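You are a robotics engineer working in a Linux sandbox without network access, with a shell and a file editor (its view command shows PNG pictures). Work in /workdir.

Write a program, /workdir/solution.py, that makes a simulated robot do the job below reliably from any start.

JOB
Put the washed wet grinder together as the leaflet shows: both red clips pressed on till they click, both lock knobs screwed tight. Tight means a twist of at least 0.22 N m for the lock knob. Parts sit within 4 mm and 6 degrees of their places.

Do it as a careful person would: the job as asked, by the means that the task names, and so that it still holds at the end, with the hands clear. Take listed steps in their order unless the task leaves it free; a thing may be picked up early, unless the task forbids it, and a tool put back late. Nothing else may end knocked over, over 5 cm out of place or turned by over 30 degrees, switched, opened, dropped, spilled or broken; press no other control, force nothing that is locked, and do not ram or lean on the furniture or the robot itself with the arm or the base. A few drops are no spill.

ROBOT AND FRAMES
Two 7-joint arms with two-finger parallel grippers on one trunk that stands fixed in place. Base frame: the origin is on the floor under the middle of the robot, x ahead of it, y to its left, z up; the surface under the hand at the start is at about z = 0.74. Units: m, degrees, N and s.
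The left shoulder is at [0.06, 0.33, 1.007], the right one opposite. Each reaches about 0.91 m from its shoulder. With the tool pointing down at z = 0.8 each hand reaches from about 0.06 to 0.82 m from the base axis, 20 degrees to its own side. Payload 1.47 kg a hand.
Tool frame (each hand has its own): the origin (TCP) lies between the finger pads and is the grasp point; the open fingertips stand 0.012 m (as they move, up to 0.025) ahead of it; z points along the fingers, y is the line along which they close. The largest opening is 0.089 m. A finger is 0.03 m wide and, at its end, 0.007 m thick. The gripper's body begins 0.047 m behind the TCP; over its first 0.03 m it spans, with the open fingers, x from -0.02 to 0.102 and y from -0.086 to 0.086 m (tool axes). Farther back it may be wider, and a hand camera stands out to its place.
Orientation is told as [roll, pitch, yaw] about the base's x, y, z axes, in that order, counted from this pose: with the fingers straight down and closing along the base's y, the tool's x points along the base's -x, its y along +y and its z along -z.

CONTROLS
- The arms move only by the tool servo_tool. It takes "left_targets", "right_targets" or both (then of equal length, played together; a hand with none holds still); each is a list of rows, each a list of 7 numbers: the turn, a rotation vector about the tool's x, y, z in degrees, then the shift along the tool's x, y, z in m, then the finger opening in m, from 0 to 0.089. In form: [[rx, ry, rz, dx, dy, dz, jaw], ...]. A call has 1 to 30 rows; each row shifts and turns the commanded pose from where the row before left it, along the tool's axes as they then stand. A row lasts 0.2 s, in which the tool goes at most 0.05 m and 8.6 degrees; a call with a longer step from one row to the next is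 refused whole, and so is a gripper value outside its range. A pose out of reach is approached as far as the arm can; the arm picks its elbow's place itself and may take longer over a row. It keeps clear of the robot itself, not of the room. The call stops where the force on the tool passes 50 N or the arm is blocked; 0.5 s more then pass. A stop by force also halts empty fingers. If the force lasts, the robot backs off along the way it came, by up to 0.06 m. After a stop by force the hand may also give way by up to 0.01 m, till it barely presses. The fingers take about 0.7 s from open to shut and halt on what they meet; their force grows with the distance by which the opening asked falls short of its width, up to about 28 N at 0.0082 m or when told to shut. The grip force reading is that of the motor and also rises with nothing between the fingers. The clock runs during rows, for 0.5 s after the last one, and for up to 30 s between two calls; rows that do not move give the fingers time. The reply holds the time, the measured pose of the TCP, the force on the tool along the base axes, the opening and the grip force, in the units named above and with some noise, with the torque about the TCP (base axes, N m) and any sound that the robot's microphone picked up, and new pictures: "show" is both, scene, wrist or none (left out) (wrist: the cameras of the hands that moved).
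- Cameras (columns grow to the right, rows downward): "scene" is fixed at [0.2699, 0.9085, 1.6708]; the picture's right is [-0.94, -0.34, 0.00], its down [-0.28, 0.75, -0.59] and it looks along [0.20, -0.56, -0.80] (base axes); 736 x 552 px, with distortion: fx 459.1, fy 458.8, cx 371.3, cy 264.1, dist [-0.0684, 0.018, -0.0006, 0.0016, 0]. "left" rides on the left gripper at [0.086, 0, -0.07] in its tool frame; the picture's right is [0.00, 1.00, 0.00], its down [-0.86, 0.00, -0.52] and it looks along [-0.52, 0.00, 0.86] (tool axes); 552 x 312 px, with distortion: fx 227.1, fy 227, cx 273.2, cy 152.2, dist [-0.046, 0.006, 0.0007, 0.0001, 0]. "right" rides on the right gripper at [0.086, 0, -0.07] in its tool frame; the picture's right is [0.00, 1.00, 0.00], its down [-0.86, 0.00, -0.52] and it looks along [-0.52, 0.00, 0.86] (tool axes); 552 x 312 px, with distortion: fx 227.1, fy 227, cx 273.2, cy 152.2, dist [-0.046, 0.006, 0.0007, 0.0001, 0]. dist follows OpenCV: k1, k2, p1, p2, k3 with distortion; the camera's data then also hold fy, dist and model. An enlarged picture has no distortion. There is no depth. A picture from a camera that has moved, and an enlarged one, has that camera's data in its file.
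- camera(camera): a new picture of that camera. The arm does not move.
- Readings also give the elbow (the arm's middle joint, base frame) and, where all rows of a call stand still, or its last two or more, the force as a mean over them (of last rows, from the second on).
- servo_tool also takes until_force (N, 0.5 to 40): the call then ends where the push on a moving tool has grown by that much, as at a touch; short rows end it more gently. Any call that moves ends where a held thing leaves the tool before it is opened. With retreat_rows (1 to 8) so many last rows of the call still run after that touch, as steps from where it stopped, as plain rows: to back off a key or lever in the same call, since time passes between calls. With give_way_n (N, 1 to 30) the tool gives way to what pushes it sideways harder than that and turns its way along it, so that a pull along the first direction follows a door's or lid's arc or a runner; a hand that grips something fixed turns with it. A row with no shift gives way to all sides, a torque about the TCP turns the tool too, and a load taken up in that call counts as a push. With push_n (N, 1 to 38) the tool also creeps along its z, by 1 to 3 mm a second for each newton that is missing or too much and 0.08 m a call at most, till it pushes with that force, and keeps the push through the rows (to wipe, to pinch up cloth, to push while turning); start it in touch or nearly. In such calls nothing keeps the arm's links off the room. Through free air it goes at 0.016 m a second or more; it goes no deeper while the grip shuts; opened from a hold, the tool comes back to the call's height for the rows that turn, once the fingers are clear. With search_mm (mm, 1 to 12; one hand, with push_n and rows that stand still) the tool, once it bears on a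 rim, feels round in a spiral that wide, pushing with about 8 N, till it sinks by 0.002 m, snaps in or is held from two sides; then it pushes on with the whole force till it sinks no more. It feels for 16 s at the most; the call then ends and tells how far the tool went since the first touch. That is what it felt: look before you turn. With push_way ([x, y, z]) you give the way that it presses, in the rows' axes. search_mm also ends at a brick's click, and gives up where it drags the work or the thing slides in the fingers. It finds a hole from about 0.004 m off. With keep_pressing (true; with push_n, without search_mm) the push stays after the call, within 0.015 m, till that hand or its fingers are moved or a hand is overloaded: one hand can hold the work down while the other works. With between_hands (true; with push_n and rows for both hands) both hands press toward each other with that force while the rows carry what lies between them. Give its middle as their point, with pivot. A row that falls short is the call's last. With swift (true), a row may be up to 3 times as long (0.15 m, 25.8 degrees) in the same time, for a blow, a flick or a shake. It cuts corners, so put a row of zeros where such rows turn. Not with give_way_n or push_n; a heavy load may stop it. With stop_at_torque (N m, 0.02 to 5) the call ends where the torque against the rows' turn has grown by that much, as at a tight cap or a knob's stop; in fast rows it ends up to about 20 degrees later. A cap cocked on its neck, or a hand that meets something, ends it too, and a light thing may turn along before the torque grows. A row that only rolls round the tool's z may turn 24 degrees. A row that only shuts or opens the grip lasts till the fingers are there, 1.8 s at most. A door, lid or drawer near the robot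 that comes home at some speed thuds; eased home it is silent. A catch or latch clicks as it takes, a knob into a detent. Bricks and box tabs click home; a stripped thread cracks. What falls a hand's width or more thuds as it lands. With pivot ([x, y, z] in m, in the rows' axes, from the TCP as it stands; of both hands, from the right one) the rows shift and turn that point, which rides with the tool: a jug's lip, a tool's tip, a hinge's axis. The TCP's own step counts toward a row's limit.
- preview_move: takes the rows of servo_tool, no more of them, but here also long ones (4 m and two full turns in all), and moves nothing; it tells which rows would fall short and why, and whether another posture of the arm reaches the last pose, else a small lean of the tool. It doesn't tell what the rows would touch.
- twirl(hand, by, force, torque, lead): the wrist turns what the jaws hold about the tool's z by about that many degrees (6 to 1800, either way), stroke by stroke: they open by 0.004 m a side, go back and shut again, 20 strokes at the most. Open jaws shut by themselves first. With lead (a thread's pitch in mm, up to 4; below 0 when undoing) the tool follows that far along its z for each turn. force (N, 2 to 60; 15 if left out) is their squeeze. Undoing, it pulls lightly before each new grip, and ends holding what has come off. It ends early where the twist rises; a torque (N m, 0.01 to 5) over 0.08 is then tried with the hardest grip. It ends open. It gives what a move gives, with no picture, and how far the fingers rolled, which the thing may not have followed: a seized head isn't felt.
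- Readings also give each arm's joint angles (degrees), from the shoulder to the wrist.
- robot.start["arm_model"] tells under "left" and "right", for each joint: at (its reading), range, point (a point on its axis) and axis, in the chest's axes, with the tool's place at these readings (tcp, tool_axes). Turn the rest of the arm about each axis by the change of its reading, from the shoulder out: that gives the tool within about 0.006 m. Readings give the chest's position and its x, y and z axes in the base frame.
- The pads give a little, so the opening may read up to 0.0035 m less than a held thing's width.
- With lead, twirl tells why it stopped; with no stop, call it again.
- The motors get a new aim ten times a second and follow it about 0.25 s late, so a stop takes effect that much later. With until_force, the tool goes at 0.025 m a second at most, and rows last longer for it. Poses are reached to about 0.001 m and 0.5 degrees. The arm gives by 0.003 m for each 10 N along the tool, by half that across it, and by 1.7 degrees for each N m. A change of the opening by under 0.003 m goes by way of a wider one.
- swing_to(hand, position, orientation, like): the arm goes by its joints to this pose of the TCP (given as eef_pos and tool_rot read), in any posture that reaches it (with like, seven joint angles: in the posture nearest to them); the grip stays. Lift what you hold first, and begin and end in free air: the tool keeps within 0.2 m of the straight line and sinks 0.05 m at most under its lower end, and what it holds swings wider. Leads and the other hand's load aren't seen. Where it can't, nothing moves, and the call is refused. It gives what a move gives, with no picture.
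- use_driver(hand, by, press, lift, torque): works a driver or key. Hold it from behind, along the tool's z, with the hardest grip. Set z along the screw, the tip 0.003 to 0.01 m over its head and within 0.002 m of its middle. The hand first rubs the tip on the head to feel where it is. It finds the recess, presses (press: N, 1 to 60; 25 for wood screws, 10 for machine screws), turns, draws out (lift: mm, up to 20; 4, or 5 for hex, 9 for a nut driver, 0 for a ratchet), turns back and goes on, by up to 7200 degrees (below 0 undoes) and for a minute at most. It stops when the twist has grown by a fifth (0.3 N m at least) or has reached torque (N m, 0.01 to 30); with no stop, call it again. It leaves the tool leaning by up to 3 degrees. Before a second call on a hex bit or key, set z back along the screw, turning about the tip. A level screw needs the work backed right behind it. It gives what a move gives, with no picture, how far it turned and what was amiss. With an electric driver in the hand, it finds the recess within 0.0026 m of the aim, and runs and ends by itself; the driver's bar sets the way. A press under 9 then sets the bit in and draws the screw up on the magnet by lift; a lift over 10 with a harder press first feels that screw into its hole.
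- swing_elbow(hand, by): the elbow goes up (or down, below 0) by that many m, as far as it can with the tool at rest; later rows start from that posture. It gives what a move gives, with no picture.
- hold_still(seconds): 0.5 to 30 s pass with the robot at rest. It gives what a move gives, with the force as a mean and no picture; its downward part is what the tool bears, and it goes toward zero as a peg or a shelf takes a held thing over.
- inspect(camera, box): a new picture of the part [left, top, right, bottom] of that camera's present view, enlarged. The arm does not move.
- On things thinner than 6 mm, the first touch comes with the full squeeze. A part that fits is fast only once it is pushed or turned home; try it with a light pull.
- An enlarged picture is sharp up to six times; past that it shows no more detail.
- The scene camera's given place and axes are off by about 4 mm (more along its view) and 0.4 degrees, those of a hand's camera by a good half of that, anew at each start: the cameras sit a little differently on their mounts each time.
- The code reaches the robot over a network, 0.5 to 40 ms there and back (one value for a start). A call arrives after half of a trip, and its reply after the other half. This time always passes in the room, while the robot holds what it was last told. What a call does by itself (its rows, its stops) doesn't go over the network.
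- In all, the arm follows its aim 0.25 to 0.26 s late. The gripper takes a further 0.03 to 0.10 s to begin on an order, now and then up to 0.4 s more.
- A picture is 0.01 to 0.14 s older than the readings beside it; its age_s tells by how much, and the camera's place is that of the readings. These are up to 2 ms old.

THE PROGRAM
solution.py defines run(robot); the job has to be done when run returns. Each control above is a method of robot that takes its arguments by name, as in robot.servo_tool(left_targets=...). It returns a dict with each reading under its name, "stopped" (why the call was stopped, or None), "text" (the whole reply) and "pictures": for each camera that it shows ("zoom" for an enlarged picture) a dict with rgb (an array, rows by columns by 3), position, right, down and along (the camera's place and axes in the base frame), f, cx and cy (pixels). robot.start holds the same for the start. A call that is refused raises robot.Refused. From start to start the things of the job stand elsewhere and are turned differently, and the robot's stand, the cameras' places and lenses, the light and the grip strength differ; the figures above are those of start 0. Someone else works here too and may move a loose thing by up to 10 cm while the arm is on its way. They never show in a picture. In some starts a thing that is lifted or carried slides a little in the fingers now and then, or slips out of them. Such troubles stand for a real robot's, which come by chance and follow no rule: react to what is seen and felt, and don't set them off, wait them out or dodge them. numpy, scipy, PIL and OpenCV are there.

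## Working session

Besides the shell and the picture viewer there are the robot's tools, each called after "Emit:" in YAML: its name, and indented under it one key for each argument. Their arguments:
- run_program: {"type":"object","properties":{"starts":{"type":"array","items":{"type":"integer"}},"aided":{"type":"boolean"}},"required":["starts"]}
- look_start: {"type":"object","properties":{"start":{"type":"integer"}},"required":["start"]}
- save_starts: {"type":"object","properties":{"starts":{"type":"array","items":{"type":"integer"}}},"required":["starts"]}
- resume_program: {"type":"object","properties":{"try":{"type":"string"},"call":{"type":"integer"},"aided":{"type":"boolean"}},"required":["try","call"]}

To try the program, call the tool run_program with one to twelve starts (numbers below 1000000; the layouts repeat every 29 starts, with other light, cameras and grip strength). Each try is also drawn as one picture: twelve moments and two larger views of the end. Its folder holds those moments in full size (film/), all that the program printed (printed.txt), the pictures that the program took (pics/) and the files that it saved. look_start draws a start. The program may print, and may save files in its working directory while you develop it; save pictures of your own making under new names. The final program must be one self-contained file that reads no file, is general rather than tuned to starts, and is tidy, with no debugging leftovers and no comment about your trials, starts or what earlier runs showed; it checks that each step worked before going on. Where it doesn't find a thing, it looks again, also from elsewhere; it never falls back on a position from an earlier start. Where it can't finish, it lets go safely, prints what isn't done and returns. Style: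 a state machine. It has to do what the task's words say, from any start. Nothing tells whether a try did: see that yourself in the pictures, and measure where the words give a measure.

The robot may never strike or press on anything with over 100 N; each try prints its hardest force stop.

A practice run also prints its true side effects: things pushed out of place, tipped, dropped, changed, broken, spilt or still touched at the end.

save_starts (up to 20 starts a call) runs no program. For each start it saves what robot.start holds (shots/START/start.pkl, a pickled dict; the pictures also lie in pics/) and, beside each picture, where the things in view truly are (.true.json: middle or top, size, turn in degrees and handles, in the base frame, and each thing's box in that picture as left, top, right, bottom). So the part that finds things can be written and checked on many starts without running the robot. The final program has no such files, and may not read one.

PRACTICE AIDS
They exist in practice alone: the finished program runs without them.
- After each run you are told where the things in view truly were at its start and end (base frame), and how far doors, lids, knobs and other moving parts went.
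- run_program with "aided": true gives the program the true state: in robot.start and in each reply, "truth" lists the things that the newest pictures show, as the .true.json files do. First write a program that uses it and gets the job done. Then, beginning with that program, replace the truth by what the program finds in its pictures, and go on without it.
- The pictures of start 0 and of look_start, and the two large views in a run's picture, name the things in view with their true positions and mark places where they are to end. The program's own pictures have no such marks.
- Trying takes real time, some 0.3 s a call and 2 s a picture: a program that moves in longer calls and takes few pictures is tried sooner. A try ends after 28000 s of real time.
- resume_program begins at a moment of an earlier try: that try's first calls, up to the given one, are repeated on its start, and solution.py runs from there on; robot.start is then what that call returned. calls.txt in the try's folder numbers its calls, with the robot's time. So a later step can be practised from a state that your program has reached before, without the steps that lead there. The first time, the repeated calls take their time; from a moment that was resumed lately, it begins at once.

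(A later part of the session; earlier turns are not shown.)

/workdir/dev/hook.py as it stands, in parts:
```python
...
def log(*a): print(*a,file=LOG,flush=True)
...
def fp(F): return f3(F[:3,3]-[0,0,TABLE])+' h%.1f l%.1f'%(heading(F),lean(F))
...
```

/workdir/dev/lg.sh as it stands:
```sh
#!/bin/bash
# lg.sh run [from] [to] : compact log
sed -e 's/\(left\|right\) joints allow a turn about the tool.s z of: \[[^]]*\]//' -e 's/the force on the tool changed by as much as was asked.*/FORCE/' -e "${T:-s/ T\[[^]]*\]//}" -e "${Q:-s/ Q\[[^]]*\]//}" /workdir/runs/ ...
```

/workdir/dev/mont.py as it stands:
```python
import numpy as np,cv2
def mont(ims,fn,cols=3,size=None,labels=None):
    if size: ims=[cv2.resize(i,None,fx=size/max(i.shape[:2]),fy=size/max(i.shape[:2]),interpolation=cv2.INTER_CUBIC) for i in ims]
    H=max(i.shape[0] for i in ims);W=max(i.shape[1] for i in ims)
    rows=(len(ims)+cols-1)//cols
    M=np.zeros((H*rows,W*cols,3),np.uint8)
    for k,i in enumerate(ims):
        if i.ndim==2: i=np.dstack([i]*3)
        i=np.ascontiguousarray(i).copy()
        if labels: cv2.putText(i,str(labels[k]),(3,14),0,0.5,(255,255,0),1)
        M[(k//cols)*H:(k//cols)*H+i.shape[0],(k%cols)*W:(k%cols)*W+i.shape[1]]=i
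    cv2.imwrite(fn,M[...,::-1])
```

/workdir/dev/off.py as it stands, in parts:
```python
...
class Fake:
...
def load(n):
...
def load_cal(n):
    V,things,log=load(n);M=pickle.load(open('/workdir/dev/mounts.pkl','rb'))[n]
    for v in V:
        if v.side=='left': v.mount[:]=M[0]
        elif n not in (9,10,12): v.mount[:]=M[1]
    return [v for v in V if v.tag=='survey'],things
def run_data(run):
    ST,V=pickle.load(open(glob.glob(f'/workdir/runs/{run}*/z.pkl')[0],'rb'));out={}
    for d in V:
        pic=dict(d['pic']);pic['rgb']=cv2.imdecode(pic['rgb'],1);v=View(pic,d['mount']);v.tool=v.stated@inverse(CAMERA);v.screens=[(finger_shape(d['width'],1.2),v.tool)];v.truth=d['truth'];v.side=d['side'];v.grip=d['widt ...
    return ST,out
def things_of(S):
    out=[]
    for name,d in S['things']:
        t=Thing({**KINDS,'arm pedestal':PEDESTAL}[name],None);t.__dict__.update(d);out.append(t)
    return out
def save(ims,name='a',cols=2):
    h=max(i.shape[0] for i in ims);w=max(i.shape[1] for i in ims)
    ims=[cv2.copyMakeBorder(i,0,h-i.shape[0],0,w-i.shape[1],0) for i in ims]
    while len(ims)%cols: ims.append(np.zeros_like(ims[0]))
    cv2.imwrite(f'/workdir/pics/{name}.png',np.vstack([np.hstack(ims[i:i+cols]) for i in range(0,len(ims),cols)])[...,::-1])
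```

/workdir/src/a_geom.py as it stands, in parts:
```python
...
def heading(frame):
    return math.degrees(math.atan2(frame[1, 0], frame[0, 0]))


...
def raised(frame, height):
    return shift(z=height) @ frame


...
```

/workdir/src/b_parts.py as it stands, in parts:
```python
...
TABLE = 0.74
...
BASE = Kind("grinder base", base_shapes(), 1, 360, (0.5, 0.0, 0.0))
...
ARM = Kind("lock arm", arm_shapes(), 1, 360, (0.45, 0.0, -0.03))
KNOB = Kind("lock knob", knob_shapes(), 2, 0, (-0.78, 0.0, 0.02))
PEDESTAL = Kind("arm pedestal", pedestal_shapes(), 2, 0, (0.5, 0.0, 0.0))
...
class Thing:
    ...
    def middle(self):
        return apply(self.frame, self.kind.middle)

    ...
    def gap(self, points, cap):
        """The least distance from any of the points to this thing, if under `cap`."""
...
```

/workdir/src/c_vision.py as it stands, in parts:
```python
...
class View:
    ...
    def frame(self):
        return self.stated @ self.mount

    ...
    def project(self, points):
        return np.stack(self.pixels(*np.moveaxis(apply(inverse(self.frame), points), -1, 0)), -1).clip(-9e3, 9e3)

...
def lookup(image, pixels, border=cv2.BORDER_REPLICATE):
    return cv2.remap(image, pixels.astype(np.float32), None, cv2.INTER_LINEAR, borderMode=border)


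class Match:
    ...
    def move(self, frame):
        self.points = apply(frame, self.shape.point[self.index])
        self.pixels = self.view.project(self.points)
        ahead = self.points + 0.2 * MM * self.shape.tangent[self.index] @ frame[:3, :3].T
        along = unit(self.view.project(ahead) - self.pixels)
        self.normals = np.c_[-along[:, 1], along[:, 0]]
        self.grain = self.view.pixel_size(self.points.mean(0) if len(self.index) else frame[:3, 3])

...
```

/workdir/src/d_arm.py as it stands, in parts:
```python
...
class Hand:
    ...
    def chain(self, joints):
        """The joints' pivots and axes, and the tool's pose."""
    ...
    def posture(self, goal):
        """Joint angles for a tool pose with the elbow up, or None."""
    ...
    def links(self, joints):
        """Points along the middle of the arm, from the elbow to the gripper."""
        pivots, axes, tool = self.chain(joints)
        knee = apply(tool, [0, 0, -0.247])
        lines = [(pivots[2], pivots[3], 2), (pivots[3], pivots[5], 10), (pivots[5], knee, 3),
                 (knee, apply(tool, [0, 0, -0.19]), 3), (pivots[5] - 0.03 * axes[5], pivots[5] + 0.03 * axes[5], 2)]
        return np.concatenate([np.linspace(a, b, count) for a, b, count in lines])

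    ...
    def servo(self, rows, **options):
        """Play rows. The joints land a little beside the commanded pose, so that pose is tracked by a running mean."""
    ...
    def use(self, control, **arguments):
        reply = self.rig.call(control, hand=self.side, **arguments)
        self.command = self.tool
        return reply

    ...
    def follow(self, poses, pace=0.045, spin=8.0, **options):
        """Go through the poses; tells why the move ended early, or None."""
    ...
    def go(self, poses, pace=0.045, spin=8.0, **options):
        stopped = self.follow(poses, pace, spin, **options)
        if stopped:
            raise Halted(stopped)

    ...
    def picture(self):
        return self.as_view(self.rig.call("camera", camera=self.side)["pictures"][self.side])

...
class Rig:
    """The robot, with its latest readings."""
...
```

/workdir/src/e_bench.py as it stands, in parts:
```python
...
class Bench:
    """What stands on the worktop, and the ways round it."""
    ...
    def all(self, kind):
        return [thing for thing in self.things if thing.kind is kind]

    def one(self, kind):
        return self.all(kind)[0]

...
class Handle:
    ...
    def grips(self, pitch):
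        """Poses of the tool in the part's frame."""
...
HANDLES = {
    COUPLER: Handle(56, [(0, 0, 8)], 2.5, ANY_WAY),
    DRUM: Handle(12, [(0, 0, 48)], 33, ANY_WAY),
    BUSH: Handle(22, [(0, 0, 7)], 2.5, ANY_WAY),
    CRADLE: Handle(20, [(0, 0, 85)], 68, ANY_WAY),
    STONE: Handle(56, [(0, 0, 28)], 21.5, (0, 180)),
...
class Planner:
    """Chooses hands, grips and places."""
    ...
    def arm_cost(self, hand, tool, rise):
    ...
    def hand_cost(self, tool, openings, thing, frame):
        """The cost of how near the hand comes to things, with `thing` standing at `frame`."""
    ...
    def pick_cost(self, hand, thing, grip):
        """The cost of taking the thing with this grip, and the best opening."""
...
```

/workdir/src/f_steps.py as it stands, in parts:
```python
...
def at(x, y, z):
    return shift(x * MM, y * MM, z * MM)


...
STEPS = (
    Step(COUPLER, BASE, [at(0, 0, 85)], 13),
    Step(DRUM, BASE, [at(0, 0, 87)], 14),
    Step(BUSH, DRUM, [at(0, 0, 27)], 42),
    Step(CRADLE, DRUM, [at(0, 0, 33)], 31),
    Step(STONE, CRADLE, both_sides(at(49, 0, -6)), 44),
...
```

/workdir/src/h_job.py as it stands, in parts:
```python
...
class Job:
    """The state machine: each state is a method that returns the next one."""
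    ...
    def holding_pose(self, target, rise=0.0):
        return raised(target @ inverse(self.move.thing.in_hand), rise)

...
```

```bash
cd /workdir; export OMP_NUM_THREADS=1 OPENBLAS_NUM_THREADS=1; grep -n "^== " runs/016_start2/log.txt | tail -12; cat > /tmp/t2.py <<'E'
exec(open('/workdir/dev/off.py').read())
ST,V=run_data('016_start2');S=ST['list'][-1]
rig=Rig(Fake(2));bench=Bench(rig);bench.things=things_of(S);pl=Planner(bench)
bench.one(ARM).frame=bench.one(BASE).frame@at(0,0,222)
for t in bench.all(KNOB):
    print(t.middle)
    for g in HANDLES[KNOB].grips(0)[::3]:
        tool=t.frame@g;h=rig.right;q=h.posture(tool)
        print(round(heading(tool)),pl.pick_cost(h,t,g),None if q is None else (np.degrees(q).round(),bench.gap(h.links(q),bench.all(PEDESTAL),0.1)))
for s in STEPS[-1].seats:
    for h in rig.hands:
        tg=bench.one(BASE).frame@s
        print(h.side,[(round(pl.arm_cost(h,tg@g,0.035),1),round(pl.hand_cost(tg@g,(0.032,0.04),t,tg),1)) for g in HANDLES[KNOB].grips(0)[::3]])
E
python3 /tmp/t2.py
```

```text
450:== insert #97 n342 real 802
456:== release #98 n347 real 823
460:== verify #99 n349 real 827
463:== choose #100 n351 real 829
465:== approach #101 n351 real 829
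474:== take #102 n359 real 844
480:== carry #103 n364 real 851
482:== align #104 n365 real 862
486:== insert #105 n368 real 866
492:== release #106 n373 real 875
496:== verify #107 n375 real 878
499:== choose #108 n377 real 881
[ 0.398 -0.355  0.751]
167 (inf, None) None
-148 (np.float64(0.635022001280222), 0.05) (array([ -4.,   0.,  -0., 156.,  -0.,  24., 144.]), 0.1)
-103 (0.0, 0.05) (array([ -4.,   0.,  -0., 156.,  -0.,  24.,  99.]), 0.1)
-58 (0.0, 0.05) (array([ -4.,   0.,   0., 156.,   0.,  24.,  54.]), 0.1)
-13 (0.0, 0.05) (array([ -4.,   0.,   0., 156.,  -0.,  24.,   9.]), 0.1)
32 (0.0, 0.05) (array([ -4.,   0.,  -0., 156.,  -0.,  24., -36.]), 0.1)
77 (0.0, 0.05) (array([ -4.,   0.,  -0., 156.,  -0.,  24., -81.]), 0.1)
122 (np.float64(0.044015482167979486), 0.05) (array([  -4.,    0.,    0.,  156.,    0.,   24., -126.]), 0.1)
[ 0.478 -0.342  0.751]
-88 (0.0, 0.05) (array([ -2.,  12.,   0., 140.,  -0.,  28.,  86.]), 0.1)
-43 (0.0, 0.05) (array([ -2.,  12.,   0., 140.,  -0.,  28.,  41.]), 0.1)
2 (0.0, 0.05) (array([ -2.,  12.,  -0., 140.,  -0.,  28.,  -4.]), 0.1)
47 (0.0, 0.05) (array([ -2.,  12.,  -0., 140.,  -0.,  28., -49.]), 0.1)
92 (0.0, 0.05) (array([ -2.,  12.,   0., 140.,  -0.,  28., -94.]), 0.1)
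137 (np.float64(0.38644834771427145), 0.05) (array([  -2.,   12.,    0.,  140.,   -0.,   28., -139.]), 0.1)
-178 (inf, None) None
-133 (np.float64(0.14466044867735173), 0.05) (array([ -2.,  12.,  -0., 140.,  -0.,  28., 131.]), 0.1)
left [(np.float64(0.1), 0.6), (inf, 0.6), (np.float64(0.5), 0.6), (0.0, 0.6), (0.0, 0.6), (0.0, 0.6), (0.0, 0.6), (0.0, 0.6)]
right [(0.0, 0.6), (0.0, 0.6), (np.float64(0.5), 0.6), (inf, 0.6), (np.float64(0.1), 0.6), (0.0, 0.6), (0.0, 0.6), (0.0, 0.6)]
left [(np.float64(0.0), 0.6), (inf, 0.6), (np.float64(0.7), 0.6), (0.0, 0.6), (0.0, 0.6), (0.0, 0.6), (0.0, 0.6), (0.0, 0.6)]
right [(0.0, 0.6), (0.0, 0.6), (np.float64(0.7), 0.6), (inf, 0.6), (np.float64(0.0), 0.6), (0.0, 0.6), (0.0, 0.6), (0.0, 0.6)]
```

```bash
cd /workdir; cat > /tmp/x_knob.py <<'E'
def insert(self):
    hand = self.move.hand;thing=self.move.thing
    def tr():
        hand.picture();log('TRUTH',[(t['centre'],t['tilt'],t['yaw']) for t in TRUTH if t['name']==thing.kind.name],'model',fp(hand.tool@thing.in_hand))
    entry = 0 if self.seat is None else self.step.entry
    goal = self.holding_pose(self.move.target)
    for rise in (0.014, 0.009, 0.004):
        hand.go([raised(goal, entry + rise)], 0.006)
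    hand.follow([raised(goal, -0.006)], 0.002, until_force=6)
    tr()
    short=lambda: hand.tool[2,3]-goal[2,3]
    still=lambda n:[[0]*6+[hand.jaw]]*n
    if thing.kind is KNOB:
        for k in range(6):
            r=hand.use("twirl", by=1800, force=15, torque=0.3, lead=1.25);log(r['text'][-700:].replace('\n',' | ')[-420:]);tr()
            if 'twist' in r['text'] and k>3: break
        return None
    if short()>0.003:
        hand.servo(still(8),push_n=8,give_way_n=1.5);tr()
    if short()>0.003:
        hand.servo(still(4),push_n=8,search_mm=4);tr()
    return self.release
Job.insert=insert
E
python3 dev/build.py --aided --resume 016_start2 105 --extra /tmp/x_knob.py
```

```text
resume at call 368 insert
```

Emit:
resume_program:
  try: "016_start2"
  call: 368
  aided: true

```text
start 2: the program ran to its end; ended at 742 s after 41 calls; force stops 0; side effects: none; picture: runs/020_start2/film.png
truly, at the start (base frame, m): black coupler middle [0.31, 0.29, 0.748], turned -78.0 degrees; grinder drum middle [0.383, 0.45, 0.795], turned -96.0 degrees; white bush middle [0.284, 0.112, 0.746], turned -81.0 degrees; roller cradle middle [0.349, -0.202, 0.799], turned -89.0 degrees; roller stone middle [0.476, -0.084, 0.768], turned 88.0 degrees; green wiper middle [0.668, 0.653, 0.762], turned -64.0 degrees; roller stone middle [0.487, -0.235, 0.768], turned 84.0 degrees; green wiper middle [0.306, 0.617, 0.762], turned -74.0 degrees; drum lid middle [0.629, 0.471, 0.752], turned -88.0 degrees; lock arm middle [0.651, -0.18, 0.746], turned 115.0 degrees; red clip middle [0.357, 0.025, 0.749], turned 156.0 degrees; red clip middle [0.299, -0.022, 0.749], turned 111.0 degrees; lock knob middle [0.398, -0.355, 0.751], turned -13.0 degrees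; lock knob middle [0.478, -0.342, 0.751], turned 92.0 degrees; grinder base middle [0.5, 0.134, 0.864], turned -90.0 degrees
truly, at the end (base frame, m): grinder drum middle [0.501, 0.18, 0.882], turned -91.0 degrees; roller cradle middle [0.5, 0.18, 0.919], turned -92.0 degrees; roller stone middle [0.502, 0.229, 0.882], turned 89.0 degrees; green wiper middle [0.668, 0.653, 0.762], turned -64.0 degrees; roller stone middle [0.498, 0.133, 0.882], turned 88.0 degrees; green wiper middle [0.551, 0.215, 0.874], turned 158.0 degrees; drum lid middle [0.629, 0.471, 0.752], turned -88.0 degrees; lock arm middle [0.5, 0.091, 0.969], turned -90.0 degrees; lock knob middle [0.467, 0.008, 0.986], turned -37.0 degrees; lock knob middle [0.478, -0.342, 0.751], turned 92.0 degrees; grinder base middle [0.5, 0.134, 0.864], turned -90.0 degrees
open seats 2 calls 409 real 421
```

```bash
cd /workdir; T=s/zzz// W=520 dev/lg.sh 020 | grep -v "^  [0-9]* t[0-9]* servo . n1 "
```

```text
== insert #0 n368 real 0
  369 t532 servo r n2  p[496.1 73.3 285.7] F[-0.4 -0.2 -1.5] T[-2.0 -3.0 5.0] w40.1 g27 
  372 t538 servo r n19 {'until_force': 6} p[499.9 73.7 248.3] F[0.1 0.7 0.1] T[0.0 2.0 -3.0] w40.1 g26 stopped in row 19 (right hand): FORCE
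TRUTH [([0.5, 0.091, 0.969], 0, -90.0)] model [501.0 179.4 221.4] h-90.1 l0.5
== release #1 n373 real 13
  375 t540 servo r n5  p[500.1 73.7 307.4] F[-0.5 0.6 -0.6] T[-1.0 -4.0 3.0] w48.4 g0 
 left at [501.0 179.4 221.4] h-90.1 l0.5 off [-0.7 0.6 -0.6][0.4 -0.2 -0.0]
== verify #2 n375 real 16
 measure_fitted 0.1s 0.81 [500.5 180.3 221.9] h-90.2 l0.5 true [500.0 178.5 221.0] h-90.0 l0.0 tilt0
== choose #3 n377 real 18
 2s lock knob right cost 1.6 pitch 0  from [398.0 -355.0 0.0] h-13.0 l0.0 to [467.2 6.8 235.2] h-15.1 l0.1
== approach #4 n377 real 19
  378 t544 servo l n4  p[360.6 440.1 395.2] F[0.1 1.0 -0.2] T[1.0 2.0 0.0] w46.8 g0 
  380 t549 servo r n13  p[397.9 -356.4 118.8] F[0.3 -0.6 -0.3] T[0.0 0.0 1.0] w50.2 g0 
 relocate 0.2s True 0.56 [399.3 -355.1 -0.0] h-13.0 l0.0 true [398.0 -355.0 0.0] h-13.0 l0.0 tilt0
  383 t551 servo r n5  p[401.0 -355.6 58.8] F[0.0 0.0 -0.4] T[-2.0 1.0 0.0] w50.2 g0 
 relocate 0.2s True 0.59 [399.3 -354.7 -0.0] h-13.0 l0.0 true [398.0 -355.0 0.0] h-13.0 l0.0 tilt0
== take #5 n385 real 33
  386 t554 servo r n7 {'until_force': 7} p[399.9 -354.4 30.0] F[0.5 0.3 1.1] T[1.0 1.0 -4.0] w50.2 g0 
 measure_grip 0.1s 0.55 [400.8 -354.6 -0.0] h-12.8 l0.0 true [400.0 -355.0 0.0] h-14.0 l0.0 tilt0
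  390 t557 servo r n3  p[400.0 -354.2 55.3] F[0.1 0.0 -0.4] T[1.0 1.0 -5.0] w31.5 g27 
== carry #6 n390 real 42
  391 t561 servo r n16  p[466.9 5.9 300.3] F[0.0 -0.6 0.3] T[-1.0 1.0 0.0] w31.5 g27 
== align #7 n391 real 50
 measure_slide 0.2s [0.7  0.67] slide [-0.0 -0.0 -0.0][-0.0 0.0 0.0] at [467.2 5.5 270.1] h-14.9 l0.4 true [467.0 5.0 270.0] h-16.0 l0.0 tilt0
 measure_support 0.2s [0.42 0.63] [500.1 178.5 -0.0] h-90.1 l0.1 true [500.0 179.0 0.0] h-90.0 l0.0 tilt0
== insert #8 n394 real 54
  395 t563 servo r n2  p[467.4 6.6 292.2] F[-0.1 0.2 0.0] T[2.0 -2.0 0.0] w31.5 g27 
  398 t566 servo r n12 {'until_force': 6} p[467.1 8.5 273.0] F[1.2 2.0 0.2] T[-2.0 -2.0 1.0] w31.5 g27 stopped in row 6 (right hand): FORCE
TRUTH [([0.467, 0.008, 0.994], 0, -17.0), ([0.478, -0.342, 0.751], 0, 92.0)] model [467.8 8.2 242.9] h-15.4 l0.4
  400 t631 twirl r n0 {'by': 1800, 'force': 15, 'torque': 0.3, 'lead': 1.25} p[467.1 6.9 269.6] F[0.3 1.0 0.1] T[0.0 2.0 0.0] w46.5 g0 fingers rolled: 1100.0 | strokes: 7
ght_contact_force: [0.3, 1.0, 0.1] | right_mean force: [-0.17, -0.09, -0.25] | right_wrist_torque: [0.0, 0.02, 0.0] | right_grip_width: 0.0465 | right_gripper_force: 0.0 | right_joint angles: [31.9, 10.6, 8.4, 97.2, -1.2, 72.8, 150.4] | right_elbow: [0.1457, -0.2672, 1.286] | chest position: [-0.0, -0.0001, 1.0068] | chest axes: [[1.0, 0.0, 0.0], [0.0, 1.0, 0.0], [0.0, 0.0, 1.0]] | fingers rolled: 1100.0 | strokes: 7
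TRUTH [([0.467, 0.008, 0.99], 0, -42.0), ([0.478, -0.342, 0.751], 0, 92.0)] model [465.9 7.3 238.8] h145.1 l1.1
  402 t693 twirl r n0 {'by': 1800, 'force': 15, 'torque': 0.3, 'lead': 1.25} p[466.7 6.8 267.1] F[0.0 0.8 -0.7] T[0.0 4.0 1.0] w45.4 g0 fingers rolled: 900.0 | strokes: 6
ght_contact_force: [0.0, 0.8, -0.7] | right_mean force: [-0.19, -0.04, 0.05] | right_wrist_torque: [0.0, 0.04, 0.01] | right_grip_width: 0.0454 | right_gripper_force: 0.1 | right_joint angles: [32.2, 10.0, 8.1, 98.5, -1.3, 71.4, 150.4] | right_elbow: [0.142, -0.2693, 1.2864] | chest position: [-0.0, -0.0001, 1.0068] | chest axes: [[1.0, 0.0, 0.0], [0.0, 1.0, 0.0], [0.0, 0.0, 1.0]] | fingers rolled: 900.0 | strokes: 6
TRUTH [([0.467, 0.008, 0.987], 0, 138.0), ([0.478, -0.342, 0.751], 0, 92.0)] model [466.2 7.4 237.0] h145.1 l0.5
  404 t718 twirl r n0 {'by': 1800, 'force': 15, 'torque': 0.3, 'lead': 1.25} p[466.3 8.2 265.2] F[-0.6 0.7 0.2] T[1.0 2.0 2.0] w46.2 g0 fingers rolled: 146.0 | strokes: 3 | stopped: the twist at the wrist rose to the torque asked for
0.06, -0.02] | right_wrist_torque: [0.01, 0.02, 0.02] | right_grip_width: 0.0462 | right_gripper_force: 0.0 | right_joint angles: [28.6, 10.3, 12.2, 98.5, -2.0, 71.3, 97.3] | right_elbow: [0.1456, -0.271, 1.2879] | chest position: [-0.0, -0.0001, 1.0068] | chest axes: [[1.0, 0.0, 0.0], [0.0, 1.0, 0.0], [0.0, 0.0, 1.0]] | fingers rolled: 146.0 | strokes: 3 | stopped: the twist at the wrist rose to the torque asked for
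TRUTH [([0.467, 0.008, 0.986], 0, -35.0), ([0.478, -0.342, 0.751], 0, 92.0)] model [465.5 8.2 235.2] h-161.2 l0.5
  406 t730 twirl r n0 {'by': 1800, 'force': 15, 'torque': 0.3, 'lead': 1.25} p[466.4 8.7 265.3] F[-0.5 0.2 -0.1] T[0.0 -1.0 4.0] w45.6 g0 fingers rolled: 1.0 | strokes: 2 | stopped: the twist at the wrist rose to the torque asked for
, -0.05, 0.06] | right_wrist_torque: [0.0, -0.01, 0.04] | right_grip_width: 0.0456 | right_gripper_force: 0.1 | right_joint angles: [28.7, 10.4, 12.1, 98.4, -2.1, 71.3, 98.9] | right_elbow: [0.1456, -0.271, 1.2879] | chest position: [-0.0, -0.0001, 1.0068] | chest axes: [[1.0, 0.0, 0.0], [0.0, 1.0, 0.0], [0.0, 0.0, 1.0]] | fingers rolled: 1.0 | strokes: 2 | stopped: the twist at the wrist rose to the torque asked for
TRUTH [([0.467, 0.008, 0.986], 0, -36.0), ([0.478, -0.342, 0.751], 0, 92.0)] model [465.4 8.5 235.0] h-162.7 l0.4
  408 t742 twirl r n0 {'by': 1800, 'force': 15, 'torque': 0.3, 'lead': 1.25} p[466.4 8.8 264.9] F[0.7 0.6 0.3] T[-2.0 -4.0 -1.0] w45.6 g0 fingers rolled: 1.0 | strokes: 2 | stopped: the twist at the wrist rose to the torque asked for
2, -0.15] | right_wrist_torque: [-0.02, -0.04, -0.01] | right_grip_width: 0.0456 | right_gripper_force: 0.1 | right_joint angles: [28.9, 10.4, 12.0, 98.4, -2.1, 71.4, 100.7] | right_elbow: [0.1452, -0.2718, 1.2865] | chest position: [-0.0, -0.0001, 1.0068] | chest axes: [[1.0, 0.0, 0.0], [0.0, 1.0, 0.0], [0.0, 0.0, 1.0]] | fingers rolled: 1.0 | strokes: 2 | stopped: the twist at the wrist rose to the torque asked for
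TRUTH [([0.467, 0.008, 0.986], 0, -37.0), ([0.478, -0.342, 0.751], 0, 92.0)] model [465.3 9.0 234.7] h-164.5 l0.5
```

View /workdir/runs/020_start2/film.png

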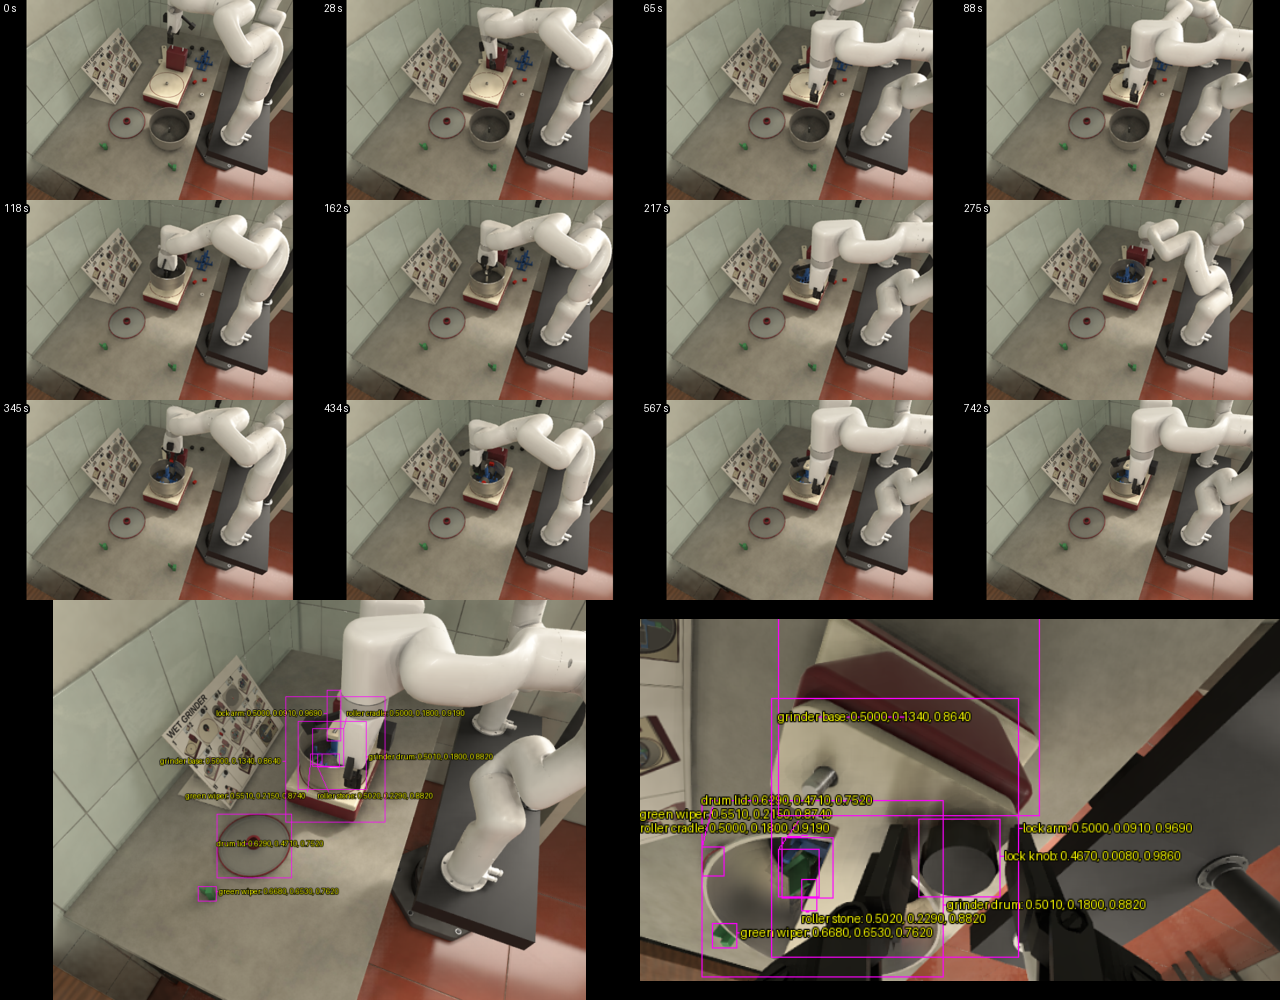

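```bash
cd /workdir; W=200 dev/lg.sh 016_start2 | sed -n '385,462p' | grep -v "^  [0-9]* t[0-9]* servo . n1  .*g0" | cut -c1-170; tail -3 runs/020_start2/calls.txt | cut -c1-200; head -3 runs/020_start2/calls.txt | cut -c1-200
```

```text
  296 t437 servo l n1  p[557.8 181.1 170.3] F[-1.1 0.3 -0.1] w25.2 
  297 t439 servo l n6  p[557.2 181.2 228.0] F[0.4 -0.7 0.0] w25.2 
 left at [560.9 180.8 124.5] h-87.9 l0.3 off [0.6 0.3 -2.4][0.1 0.1 -0.1]
== verify #83 n297 real 687
  298 t440 servo l n1  p[557.1 181.2 227.5] F[0.4 -0.3 0.0] w25.2 
 measure_fitted 0.2s 0.69 [560.0 181.8 125.8] h-88.4 l1.1 true [560.8 183.6 126.0] h-88.0 l0.0 tilt1
== choose #84 n299 real 690
 0s green wiper left cost 3.5 pitch 0  from [655.0 652.2 0.0] h-64.0 l0.0 to [440.7 176.9 127.3] h92.1 l0.3
== approach #85 n299 real 690
  300 t441 servo r n1  p[359.6 -440.0 359.9] F[0.1 0.6 -0.3] w35.2 
  301 t442 servo l n1  p[557.3 181.2 227.4] F[-0.6 -0.4 -0.1] w35.1 
  302 t446 servo l n14  p[652.0 651.0 136.4] F[-0.1 0.1 -0.5] w35.1 
  303 t446 servo l n1  p[652.0 650.7 136.5] F[-0.1 -0.2 -0.1] w35.1 
 relocate 0.2s True 0.65 [655.8 650.2 -0.0] h-63.4 l0.0 true [655.0 652.2 0.0] h-64.0 l0.0 tilt0
  305 t448 servo l n5  p[651.5 649.9 80.8] F[0.7 -0.2 -0.7] w35.1 
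  306 t449 servo l n1  p[651.6 649.9 81.2] F[0.5 0.1 0.1] w35.1 
 relocate 0.2s True 0.64 [655.5 650.6 0.0] h-63.4 l0.0 true [655.0 652.2 0.0] h-64.0 l0.0 tilt0
== take #86 n307 real 703
  308 t452 servo l n10 {'until_force': 7} p[652.1 648.9 45.0] F[0.0 -0.1 -0.3] w35.1 
  309 t453 servo l n1  p[651.9 648.9 45.8] F[0.4 0.2 0.7] w18.0 
  310 t453 servo l n1  p[651.8 648.9 45.8] F[1.1 -0.5 0.6] w18.0 
 measure_grip 0.2s 0.6 [656.4 650.4 -0.0] h-62.6 l0.0 true [655.0 652.2 0.0] h-64.0 l0.0 tilt0
  312 t455 servo l n3  p[650.8 648.2 71.0] F[0.9 1.3 -0.5] w18.0 
== carry #87 n312 real 713
  313 t462 servo l n30  p[453.2 183.3 325.5] F[0.7 -0.4 0.4] w18.0 
  314 t464 servo l n5  p[444.0 177.6 223.2] F[-0.6 0.2 0.7] w18.0 
== align #88 n314 real 732
  315 t465 servo l n1  p[443.6 177.3 222.9] F[0.4 -0.2 0.1] w18.0 
 measure_slide 0.2s [0.59 0.61] slide [-0.5 -0.2 -0.1][-0.5 -0.5 -0.9] at [438.5 176.7 176.4] h90.9 l0.7 true [438.1 177.2 177.0] h91.0 l0.0 tilt0
 measure_support 0.5s [0.61 0.58] [500.5 178.7 119.6] h-87.8 l1.1 true [501.0 180.0 118.0] h-88.0 l0.0 tilt1
== insert #89 n317 real 737
  318 t467 servo l n2  p[446.4 176.4 215.3] F[-0.3 -0.2 0.2] w18.0 
  319 t468 servo l n1  p[445.4 175.6 210.6] F[-0.3 0.1 -0.5] w18.0 
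  320 t468 servo l n1  p[447.0 176.1 205.5] F[0.0 0.4 -0.2] w18.0 
  321 t473 servo l n19 {'until_force': 6} p[446.8 176.2 172.1] F[-0.3 -0.4 1.7] w18.0 stopped in row 19 (left hand): FORCE
  322 t474 servo l n2  p[446.7 176.2 172.1] F[-1.0 0.0 2.0] w18.0 
== release #90 n322 real 755
  323 t475 servo l n1  p[445.9 176.5 171.6] F[-0.4 -0.4 0.2] w25.1 
  324 t476 servo l n5  p[445.3 177.8 231.7] F[-1.7 0.8 -0.3] w25.1 
 left at [440.8 176.2 126.1] h92.4 l1.2 off [-0.2 -0.1 -1.9][0.1 0.2 0.2]
== verify #91 n324 real 759
  325 t477 servo l n1  p[445.8 177.4 232.6] F[0.1 0.1 0.3] w25.1 
 measure_fitted 0.2s 0.76 [439.9 176.6 129.0] h92.5 l1.8 true [442.2 176.6 128.0] h93.0 l0.0 tilt0
== choose #92 n326 real 761
 1s drum lid left cost 0.4 pitch 0  from [629.0 471.0 0.0] h-88.0 l0.0 to [501.4 178.7 192.4] h-90.1 l0.3
== approach #93 n326 real 762
  327 t479 servo l n1  p[445.6 177.5 232.5] F[0.5 -0.4 0.7] w57.0 
  328 t485 servo l n23  p[628.3 471.2 121.0] F[0.1 0.6 0.3] w57.0 
  329 t485 servo l n1  p[628.3 470.8 121.3] F[-0.6 0.5 -0.2] w57.0 
 relocate 0.2s True 0.84 [629.6 469.9 0.0] h-88.0 l0.0 true [629.0 471.0 0.0] h-88.0 l0.0 tilt0
  331 t487 servo l n5  p[629.5 470.6 61.3] F[0.1 0.7 0.4] w57.0 
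  332 t488 servo l n1  p[629.5 470.6 61.4] F[-0.3 -0.8 -0.7] w57.0 
 relocate 0.2s True 0.81 [629.8 469.9 0.0] h-88.0 l0.0 true [629.0 471.0 0.0] h-88.0 l0.0 tilt0
== take #94 n333 real 778
  334 t490 servo l n7 {'until_force': 7} p[629.8 469.6 37.0] F[-0.1 -0.3 -0.4] w57.0 
  335 t491 servo l n1  p[629.8 469.7 37.1] F[-0.5 -0.6 -0.1] w38.2 
  336 t492 servo l n1  p[629.9 469.7 37.2] F[-0.9 -0.4 0.5] w38.2 
 measure_grip 0.2s 0.77 [629.8 469.9 0.0] h-88.0 l0.1 true [629.0 471.0 0.0] h-88.0 l0.0 tilt0
  338 t494 servo l n3  p[629.5 469.7 62.7] F[0.3 -0.4 -1.2] w38.2 
== carry #95 n338 real 789
  339 t498 servo l n16  p[500.9 177.3 295.2] F[0.3 0.0 -0.3] w38.2 
== align #96 n339 real 797
  340 t499 servo l n1  p[501.3 177.7 295.1] F[0.2 0.7 -1.2] w38.2 
 measure_slide 0.2s [0.72 0.69] slide [0.0 0.0 -0.0][0.0 0.0 -0.0] at [502.0 177.7 258.1] h-90.0 l0.5 true [501.0 179.0 257.0] h-90.0 l0.0 tilt0
 measure_support 0.1s [0. 0.] [501.4 178.6 86.4] h-90.1 l0.3 true [501.0 180.0 87.0] h-91.0 l0.0 tilt0
== insert #97 n342 real 802
  343 t500 servo l n2  p[501.1 178.6 287.5] F[0.5 0.2 -0.5] w38.2 
  344 t501 servo l n1  p[500.6 178.2 283.1] F[0.2 -0.4 -1.2] w38.2 
  345 t502 servo l n1  p[501.7 178.9 278.5] F[-0.6 0.1 -1.6] w38.2 
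  346 t508 servo l n28 {'until_force': 6} p[501.9 178.5 227.3] F[-0.1 0.7 0.9] w38.2 stopped in row 28 (left hand): FORCE
  347 t509 servo l n2  p[501.9 178.4 227.3] F[-0.4 0.3 -0.1] w38.2 
== release #98 n347 real 823
  348 t510 servo l n1  p[501.9 178.4 227.3] F[-0.9 -0.1 -0.5] w47.4 
  349 t512 servo l n6  p[501.5 178.6 286.7] F[-1.2 0.3 1.0] w47.4 
 left at [502.5 178.3 190.1] h-90.5 l0.3 off [0.4 1.1 -2.3][0.3 0.0 -0.4]
== verify #99 n349 real 827
  350 t512 servo l n1  p[501.4 178.6 286.4] F[0.1 0.4 -0.7] w47.4 
 measure_fitted 0.2s 0.77 [501.9 178.4 190.0] h-90.8 l0.6 true [501.0 179.0 190.0] h-91.0 l0.0 tilt0
407 729.8 s camera
408 741.5 s twirl
409 741.5 s camera
1 1.5 s swing_elbow
2 6.9 s servo_tool
3 7.6 s servo_tool
```

```bash
cd /workdir; Q=s/zzz// W=260 dev/lg.sh 016_start7 | grep -E " r n|^==|[0-9]s " | grep -v " r n1 " | head -40 | cut -c1-230; cat runs/016_start7/printed.txt | tail -5 | cut -c1-300
```

```text
== survey #0 n0 real 0
== calibrate #1 n0 real 0
  1 t6 servo r n24  p[359.7 -439.8 361.2] F[-0.4 -0.4 1.0] w88.9 
 calibrate 4.1s True [0.52 0.83 0.55 0.82 0.5  0.81 0.49 0.81 0.74 0.84] mount [3.3 0.1 -1.0][-0.0 0.0 0.1] base [449.0 280.6 0.2] h-90.1 l0.1 true [450.0 279.0 0.0] h-90.0 l0.0 tilt0
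  28 t51 servo r n26  p[449.1 109.5 336.1] F[0.5 0.6 -0.3] w88.9 
  31 t57 servo r n26  p[431.7 108.9 337.1] F[0.3 0.4 -0.7] w88.9 
 calibrate 2.6s False [0.52 0.83 0.55 0.82 0.5  0.81 0.49 0.81 0.74 0.84] mount [0.0 0.0 0.0][0.0 0.0 0.0] base [449.0 280.6 0.2] h-90.1 l0.1 true [450.0 279.0 0.0] h-90.0 l0.0 tilt0
== choose #2 n33 real 71
 10s black coupler right cost 5.9 pitch 34 RELAY from [277.0 384.0 0.0] h-96.0 l0.0 to [280.0 60.0 0.0] h174.0 l0.0
== approach #3 n33 real 87
  35 t76 servo r n30  p[268.3 373.4 245.4] F[0.0 0.0 0.4] w74.0 
  36 t78 servo r n4  p[267.1 374.5 119.0] F[-0.1 0.0 -0.2] w74.0 
 relocate 0.2s True 0.69 [276.9 385.3 0.0] h-96.1 l0.0 true [277.0 384.0 0.0] h-96.0 l0.0 tilt0
  39 t80 servo r n5  p[269.4 372.7 51.3] F[0.0 0.2 -0.9] w74.0 
 relocate 0.7s True 0.47 [279.5 387.5 0.0] h-89.7 l0.0 true [277.0 384.0 0.0] h-96.0 l0.0 tilt0
== take #4 n41 real 109
  42 t84 servo r n7 {'until_force': 7} p[273.4 374.8 28.7] F[0.1 0.0 -0.3] w74.0 
 measure_grip 0.2s 0.24 [281.1 387.6 0.0] h-89.4 l0.0 true [279.0 383.0 0.0] h-96.0 l0.0 tilt0
  46 t87 servo r n3  p[273.4 372.3 54.1] F[-0.6 0.2 -0.7] w55.9 
== carry #5 n46 real 118
  47 t92 servo r n22  p[267.6 70.4 49.7] F[0.0 1.0 -0.3] w55.6 
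== align #6 n47 real 125
 measure_slide 0.2s [0.29 0.6 ] slide [-2.9 0.2 0.9][-0.8 -1.1 2.2] at [278.3 63.3 22.2] h176.1 l1.4 true [276.0 65.0 20.0] h172.0 l0.0 tilt1
== insert #7 n49 real 128
  50 t94 servo r n2  p[271.0 67.1 41.8] F[-0.3 -0.6 0.3] w55.6 
  53 t97 servo r n5 {'until_force': 6} p[270.5 67.3 30.0] F[-0.3 -0.3 0.6] w55.6 stopped in row 3 (right hand): FORCE
  54 t98 servo r n2  p[270.5 67.3 30.0] F[0.0 0.6 0.5] w55.6 
== release #8 n54 real 136
  56 t101 servo r n6  p[268.8 67.5 92.2] F[0.6 -0.3 0.2] w63.7 
== verify #9 n56 real 140
== choose #10 n56 real 140
 3s black coupler left cost 2.5 pitch 0  from [280.0 60.0 0.0] h174.0 l0.0 to [449.2 280.6 85.2] h179.9 l0.1
== approach #11 n56 real 143
  57 t109 servo r n22  p[389.9 -395.0 345.9] F[-0.1 -0.2 0.2] w63.7 the right forearm leant on something, up to 33 N | stops so far: 1 | stopped in row 21 (right hand): the arm was blocked; the commanded pose is now the measured o
  File "solution.py", line 909, in go
    raise Halted(stopped)
<run_path>.Halted: stopped in row 21 (right hand): the arm was blocked; the commanded pose is now the measured one

open seats 14 calls 57 real 150
```

View /workdir/runs/016_start7/film.png

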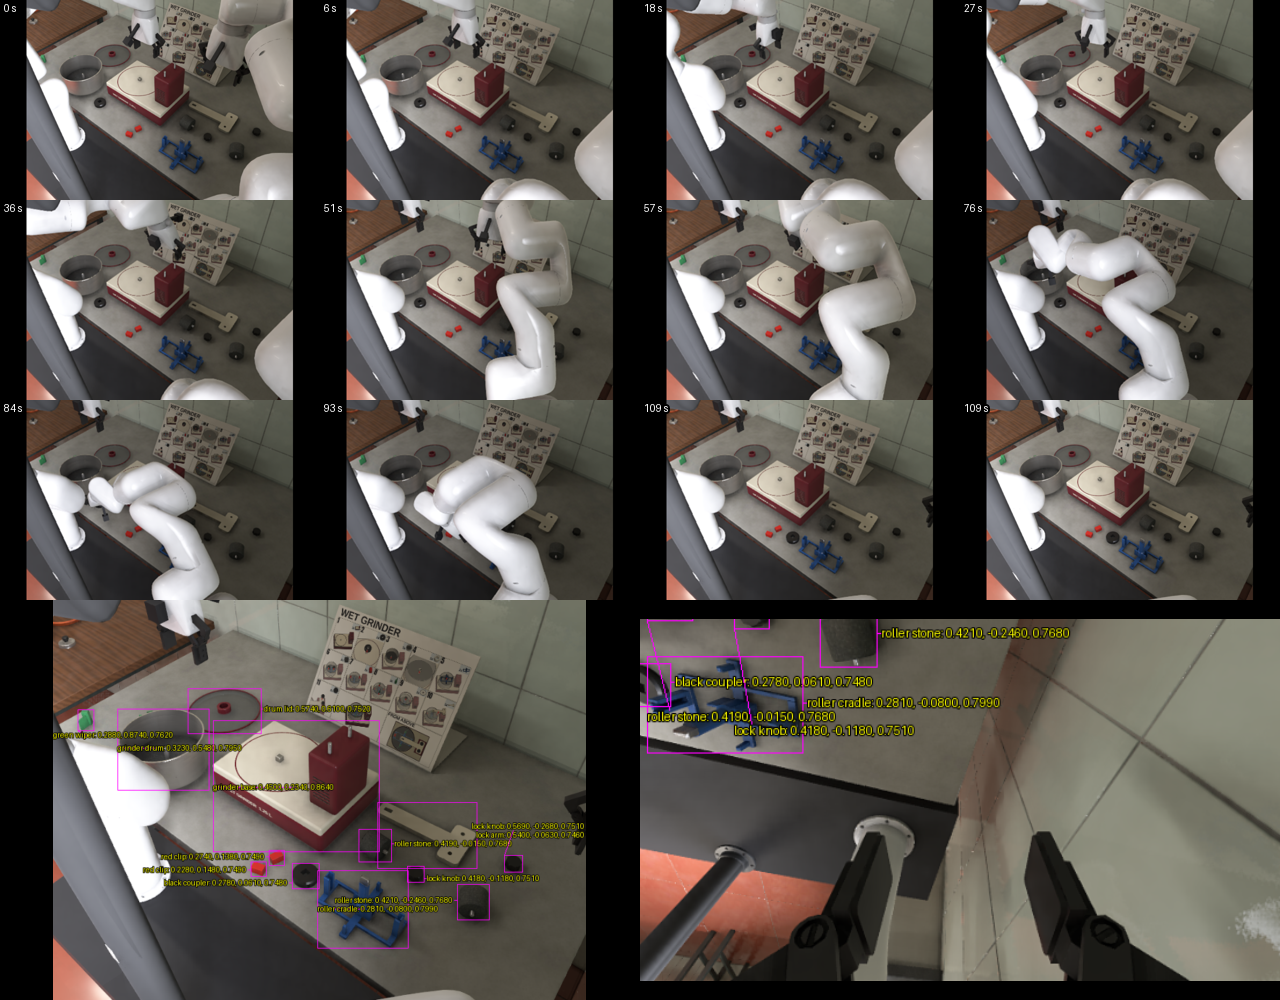

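```bash
cd /workdir; export OMP_NUM_THREADS=1 OPENBLAS_NUM_THREADS=1; cat > /tmp/t3.py <<'E'
exec(open('/workdir/dev/off.py').read())
ims=[]
for n in (7,8,13,0,2,14):
    V,things=load_cal(n);v=V[0];b=[t for t in things if t.kind is BASE][0].frame[:2,3]
    xs=np.arange(0.1,0.8,0.002);ys=np.arange(-0.1,-0.8,-0.002)
    P=np.stack(np.meshgrid(xs[::-1],ys,[TABLE],indexing='ij'),-1)[:,:,0]
    im=lookup(v.rgb,v.project(P),cv2.BORDER_CONSTANT).copy()
    im=np.clip((im/255.)**0.7*255,0,255).astype(np.uint8)
    for y in (-0.4,-0.5,-0.6,-0.7):
        c=int(round((-0.1-y)/0.002));cv2.line(im,(c,0),(c,30),(255,0,0),1);cv2.putText(im,str(y),(c-15,42),0,0.35,(255,0,0))
    for x in (0.2,):
        r=int(round((0.798-x)/0.002));cv2.line(im,(0,r),(30,r),(255,0,0),1)
    cv2.putText(im,f'{n} {b.round(2)}',(5,15),0,0.45,(255,255,0));ims.append(im)
save(ims,cols=3)
E
python3 /tmp/t3.py
```

```text
(no output)
```

View /workdir/pics/a.png

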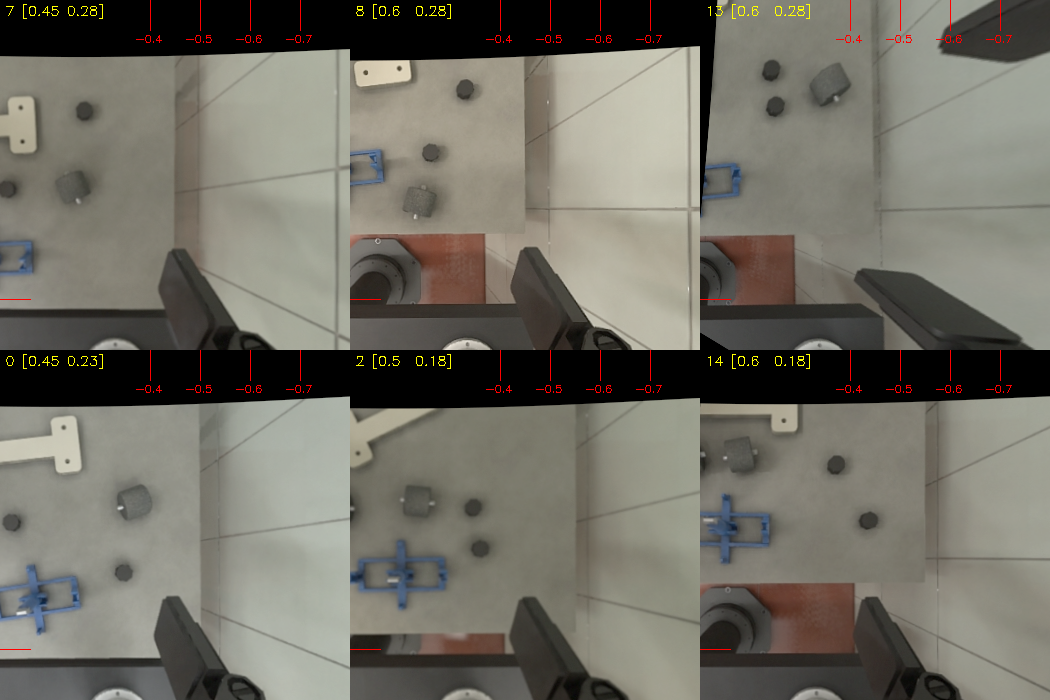

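```bash
cd /workdir; export OMP_NUM_THREADS=1 OPENBLAS_NUM_THREADS=1; grep -E "^  (47|56|57|1|35) t" runs/016_start7/log.txt | sed 's/.*p\[/p[/' | cut -c1-200; cat > /tmp/t4.py <<'E'
exec(open('/workdir/dev/off.py').read())
import re
rig=Rig(Fake(7));h=rig.right
print(rig.right.tool[:3,3],np.degrees(h.joints),h.links(h.joints)[:,1].min())
for l in open('/workdir/runs/016_start7/log.txt'):
    if re.match(r'  (1|57) t',l):
        q=np.radians([float(x) for x in re.search(r'Q\[([^]]*)\]',l).group(1).split()]);print(np.degrees(q));print(h.links(q).round(3)[[0,1,4,7,11,14,-1,-2]]);print(h.chain(q)[1][3].round(2))
for n in range(15):
    r=Rig(Fake(n));V,things,_=load(n);b=[t for t in things if t.kind is BASE][0].frame[:2,3]
    print(n,b.round(2),r.right.tool[:3,3].round(2),np.degrees(r.right.joints).round(),r.right.links(r.right.joints)[:,1].min().round(3),r.left.tool[:3,3].round(2),np.degrees(r.left.joints).round(),min(t.middle[1] for t in things).round(2))
E
python3 /tmp/t4.py
```

```text
p[359.7 -439.8 361.2] F[-0.4 -0.4 1.0] T[0.0 0.0 -1.0] w88.9 
p[268.3 373.4 245.4] F[0.0 0.0 0.4] T[2.0 -3.0 0.0] w74.0 
p[267.6 70.4 49.7] F[0.0 1.0 -0.3] T[-1.0 0.0 2.0] w55.6 
p[268.8 67.5 92.2] F[0.6 -0.3 0.2] T[0.0 3.0 0.0] w63.7 
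p[389.9 -395.0 345.9] F[-0.1 -0.2 0.2] T[0.0 2.0 0.0] w63.7 the right forearm leant on something, up to 33 N | stops so far: 1 | stopped in row 21 (right hand): the arm was blocked; the commanded pose
[ 0.36502401 -0.14070235  1.14320779] [  57.7  -22.7  -19.4  109.    -7.4   92.6 -140.6] -0.4255908772812785Traceback (most recent call last):
  File "/tmp/t4.py", line 7, in <module>
    q=np.radians([float(x) for x in re.search(r'Q\[([^]]*)\]',l).group(1).split()]);print(np.degrees(q));print(h.links(q).round(3)[[0,1,4,7,11,14,-1,-2]]);print(h.chain(q)[1][3].round(2))
                                    ^^^^^^^^^^^^^^^^^^^^^^^^^^^^^^^^^^
AttributeError: 'NoneType' object has no attribute 'group'
```

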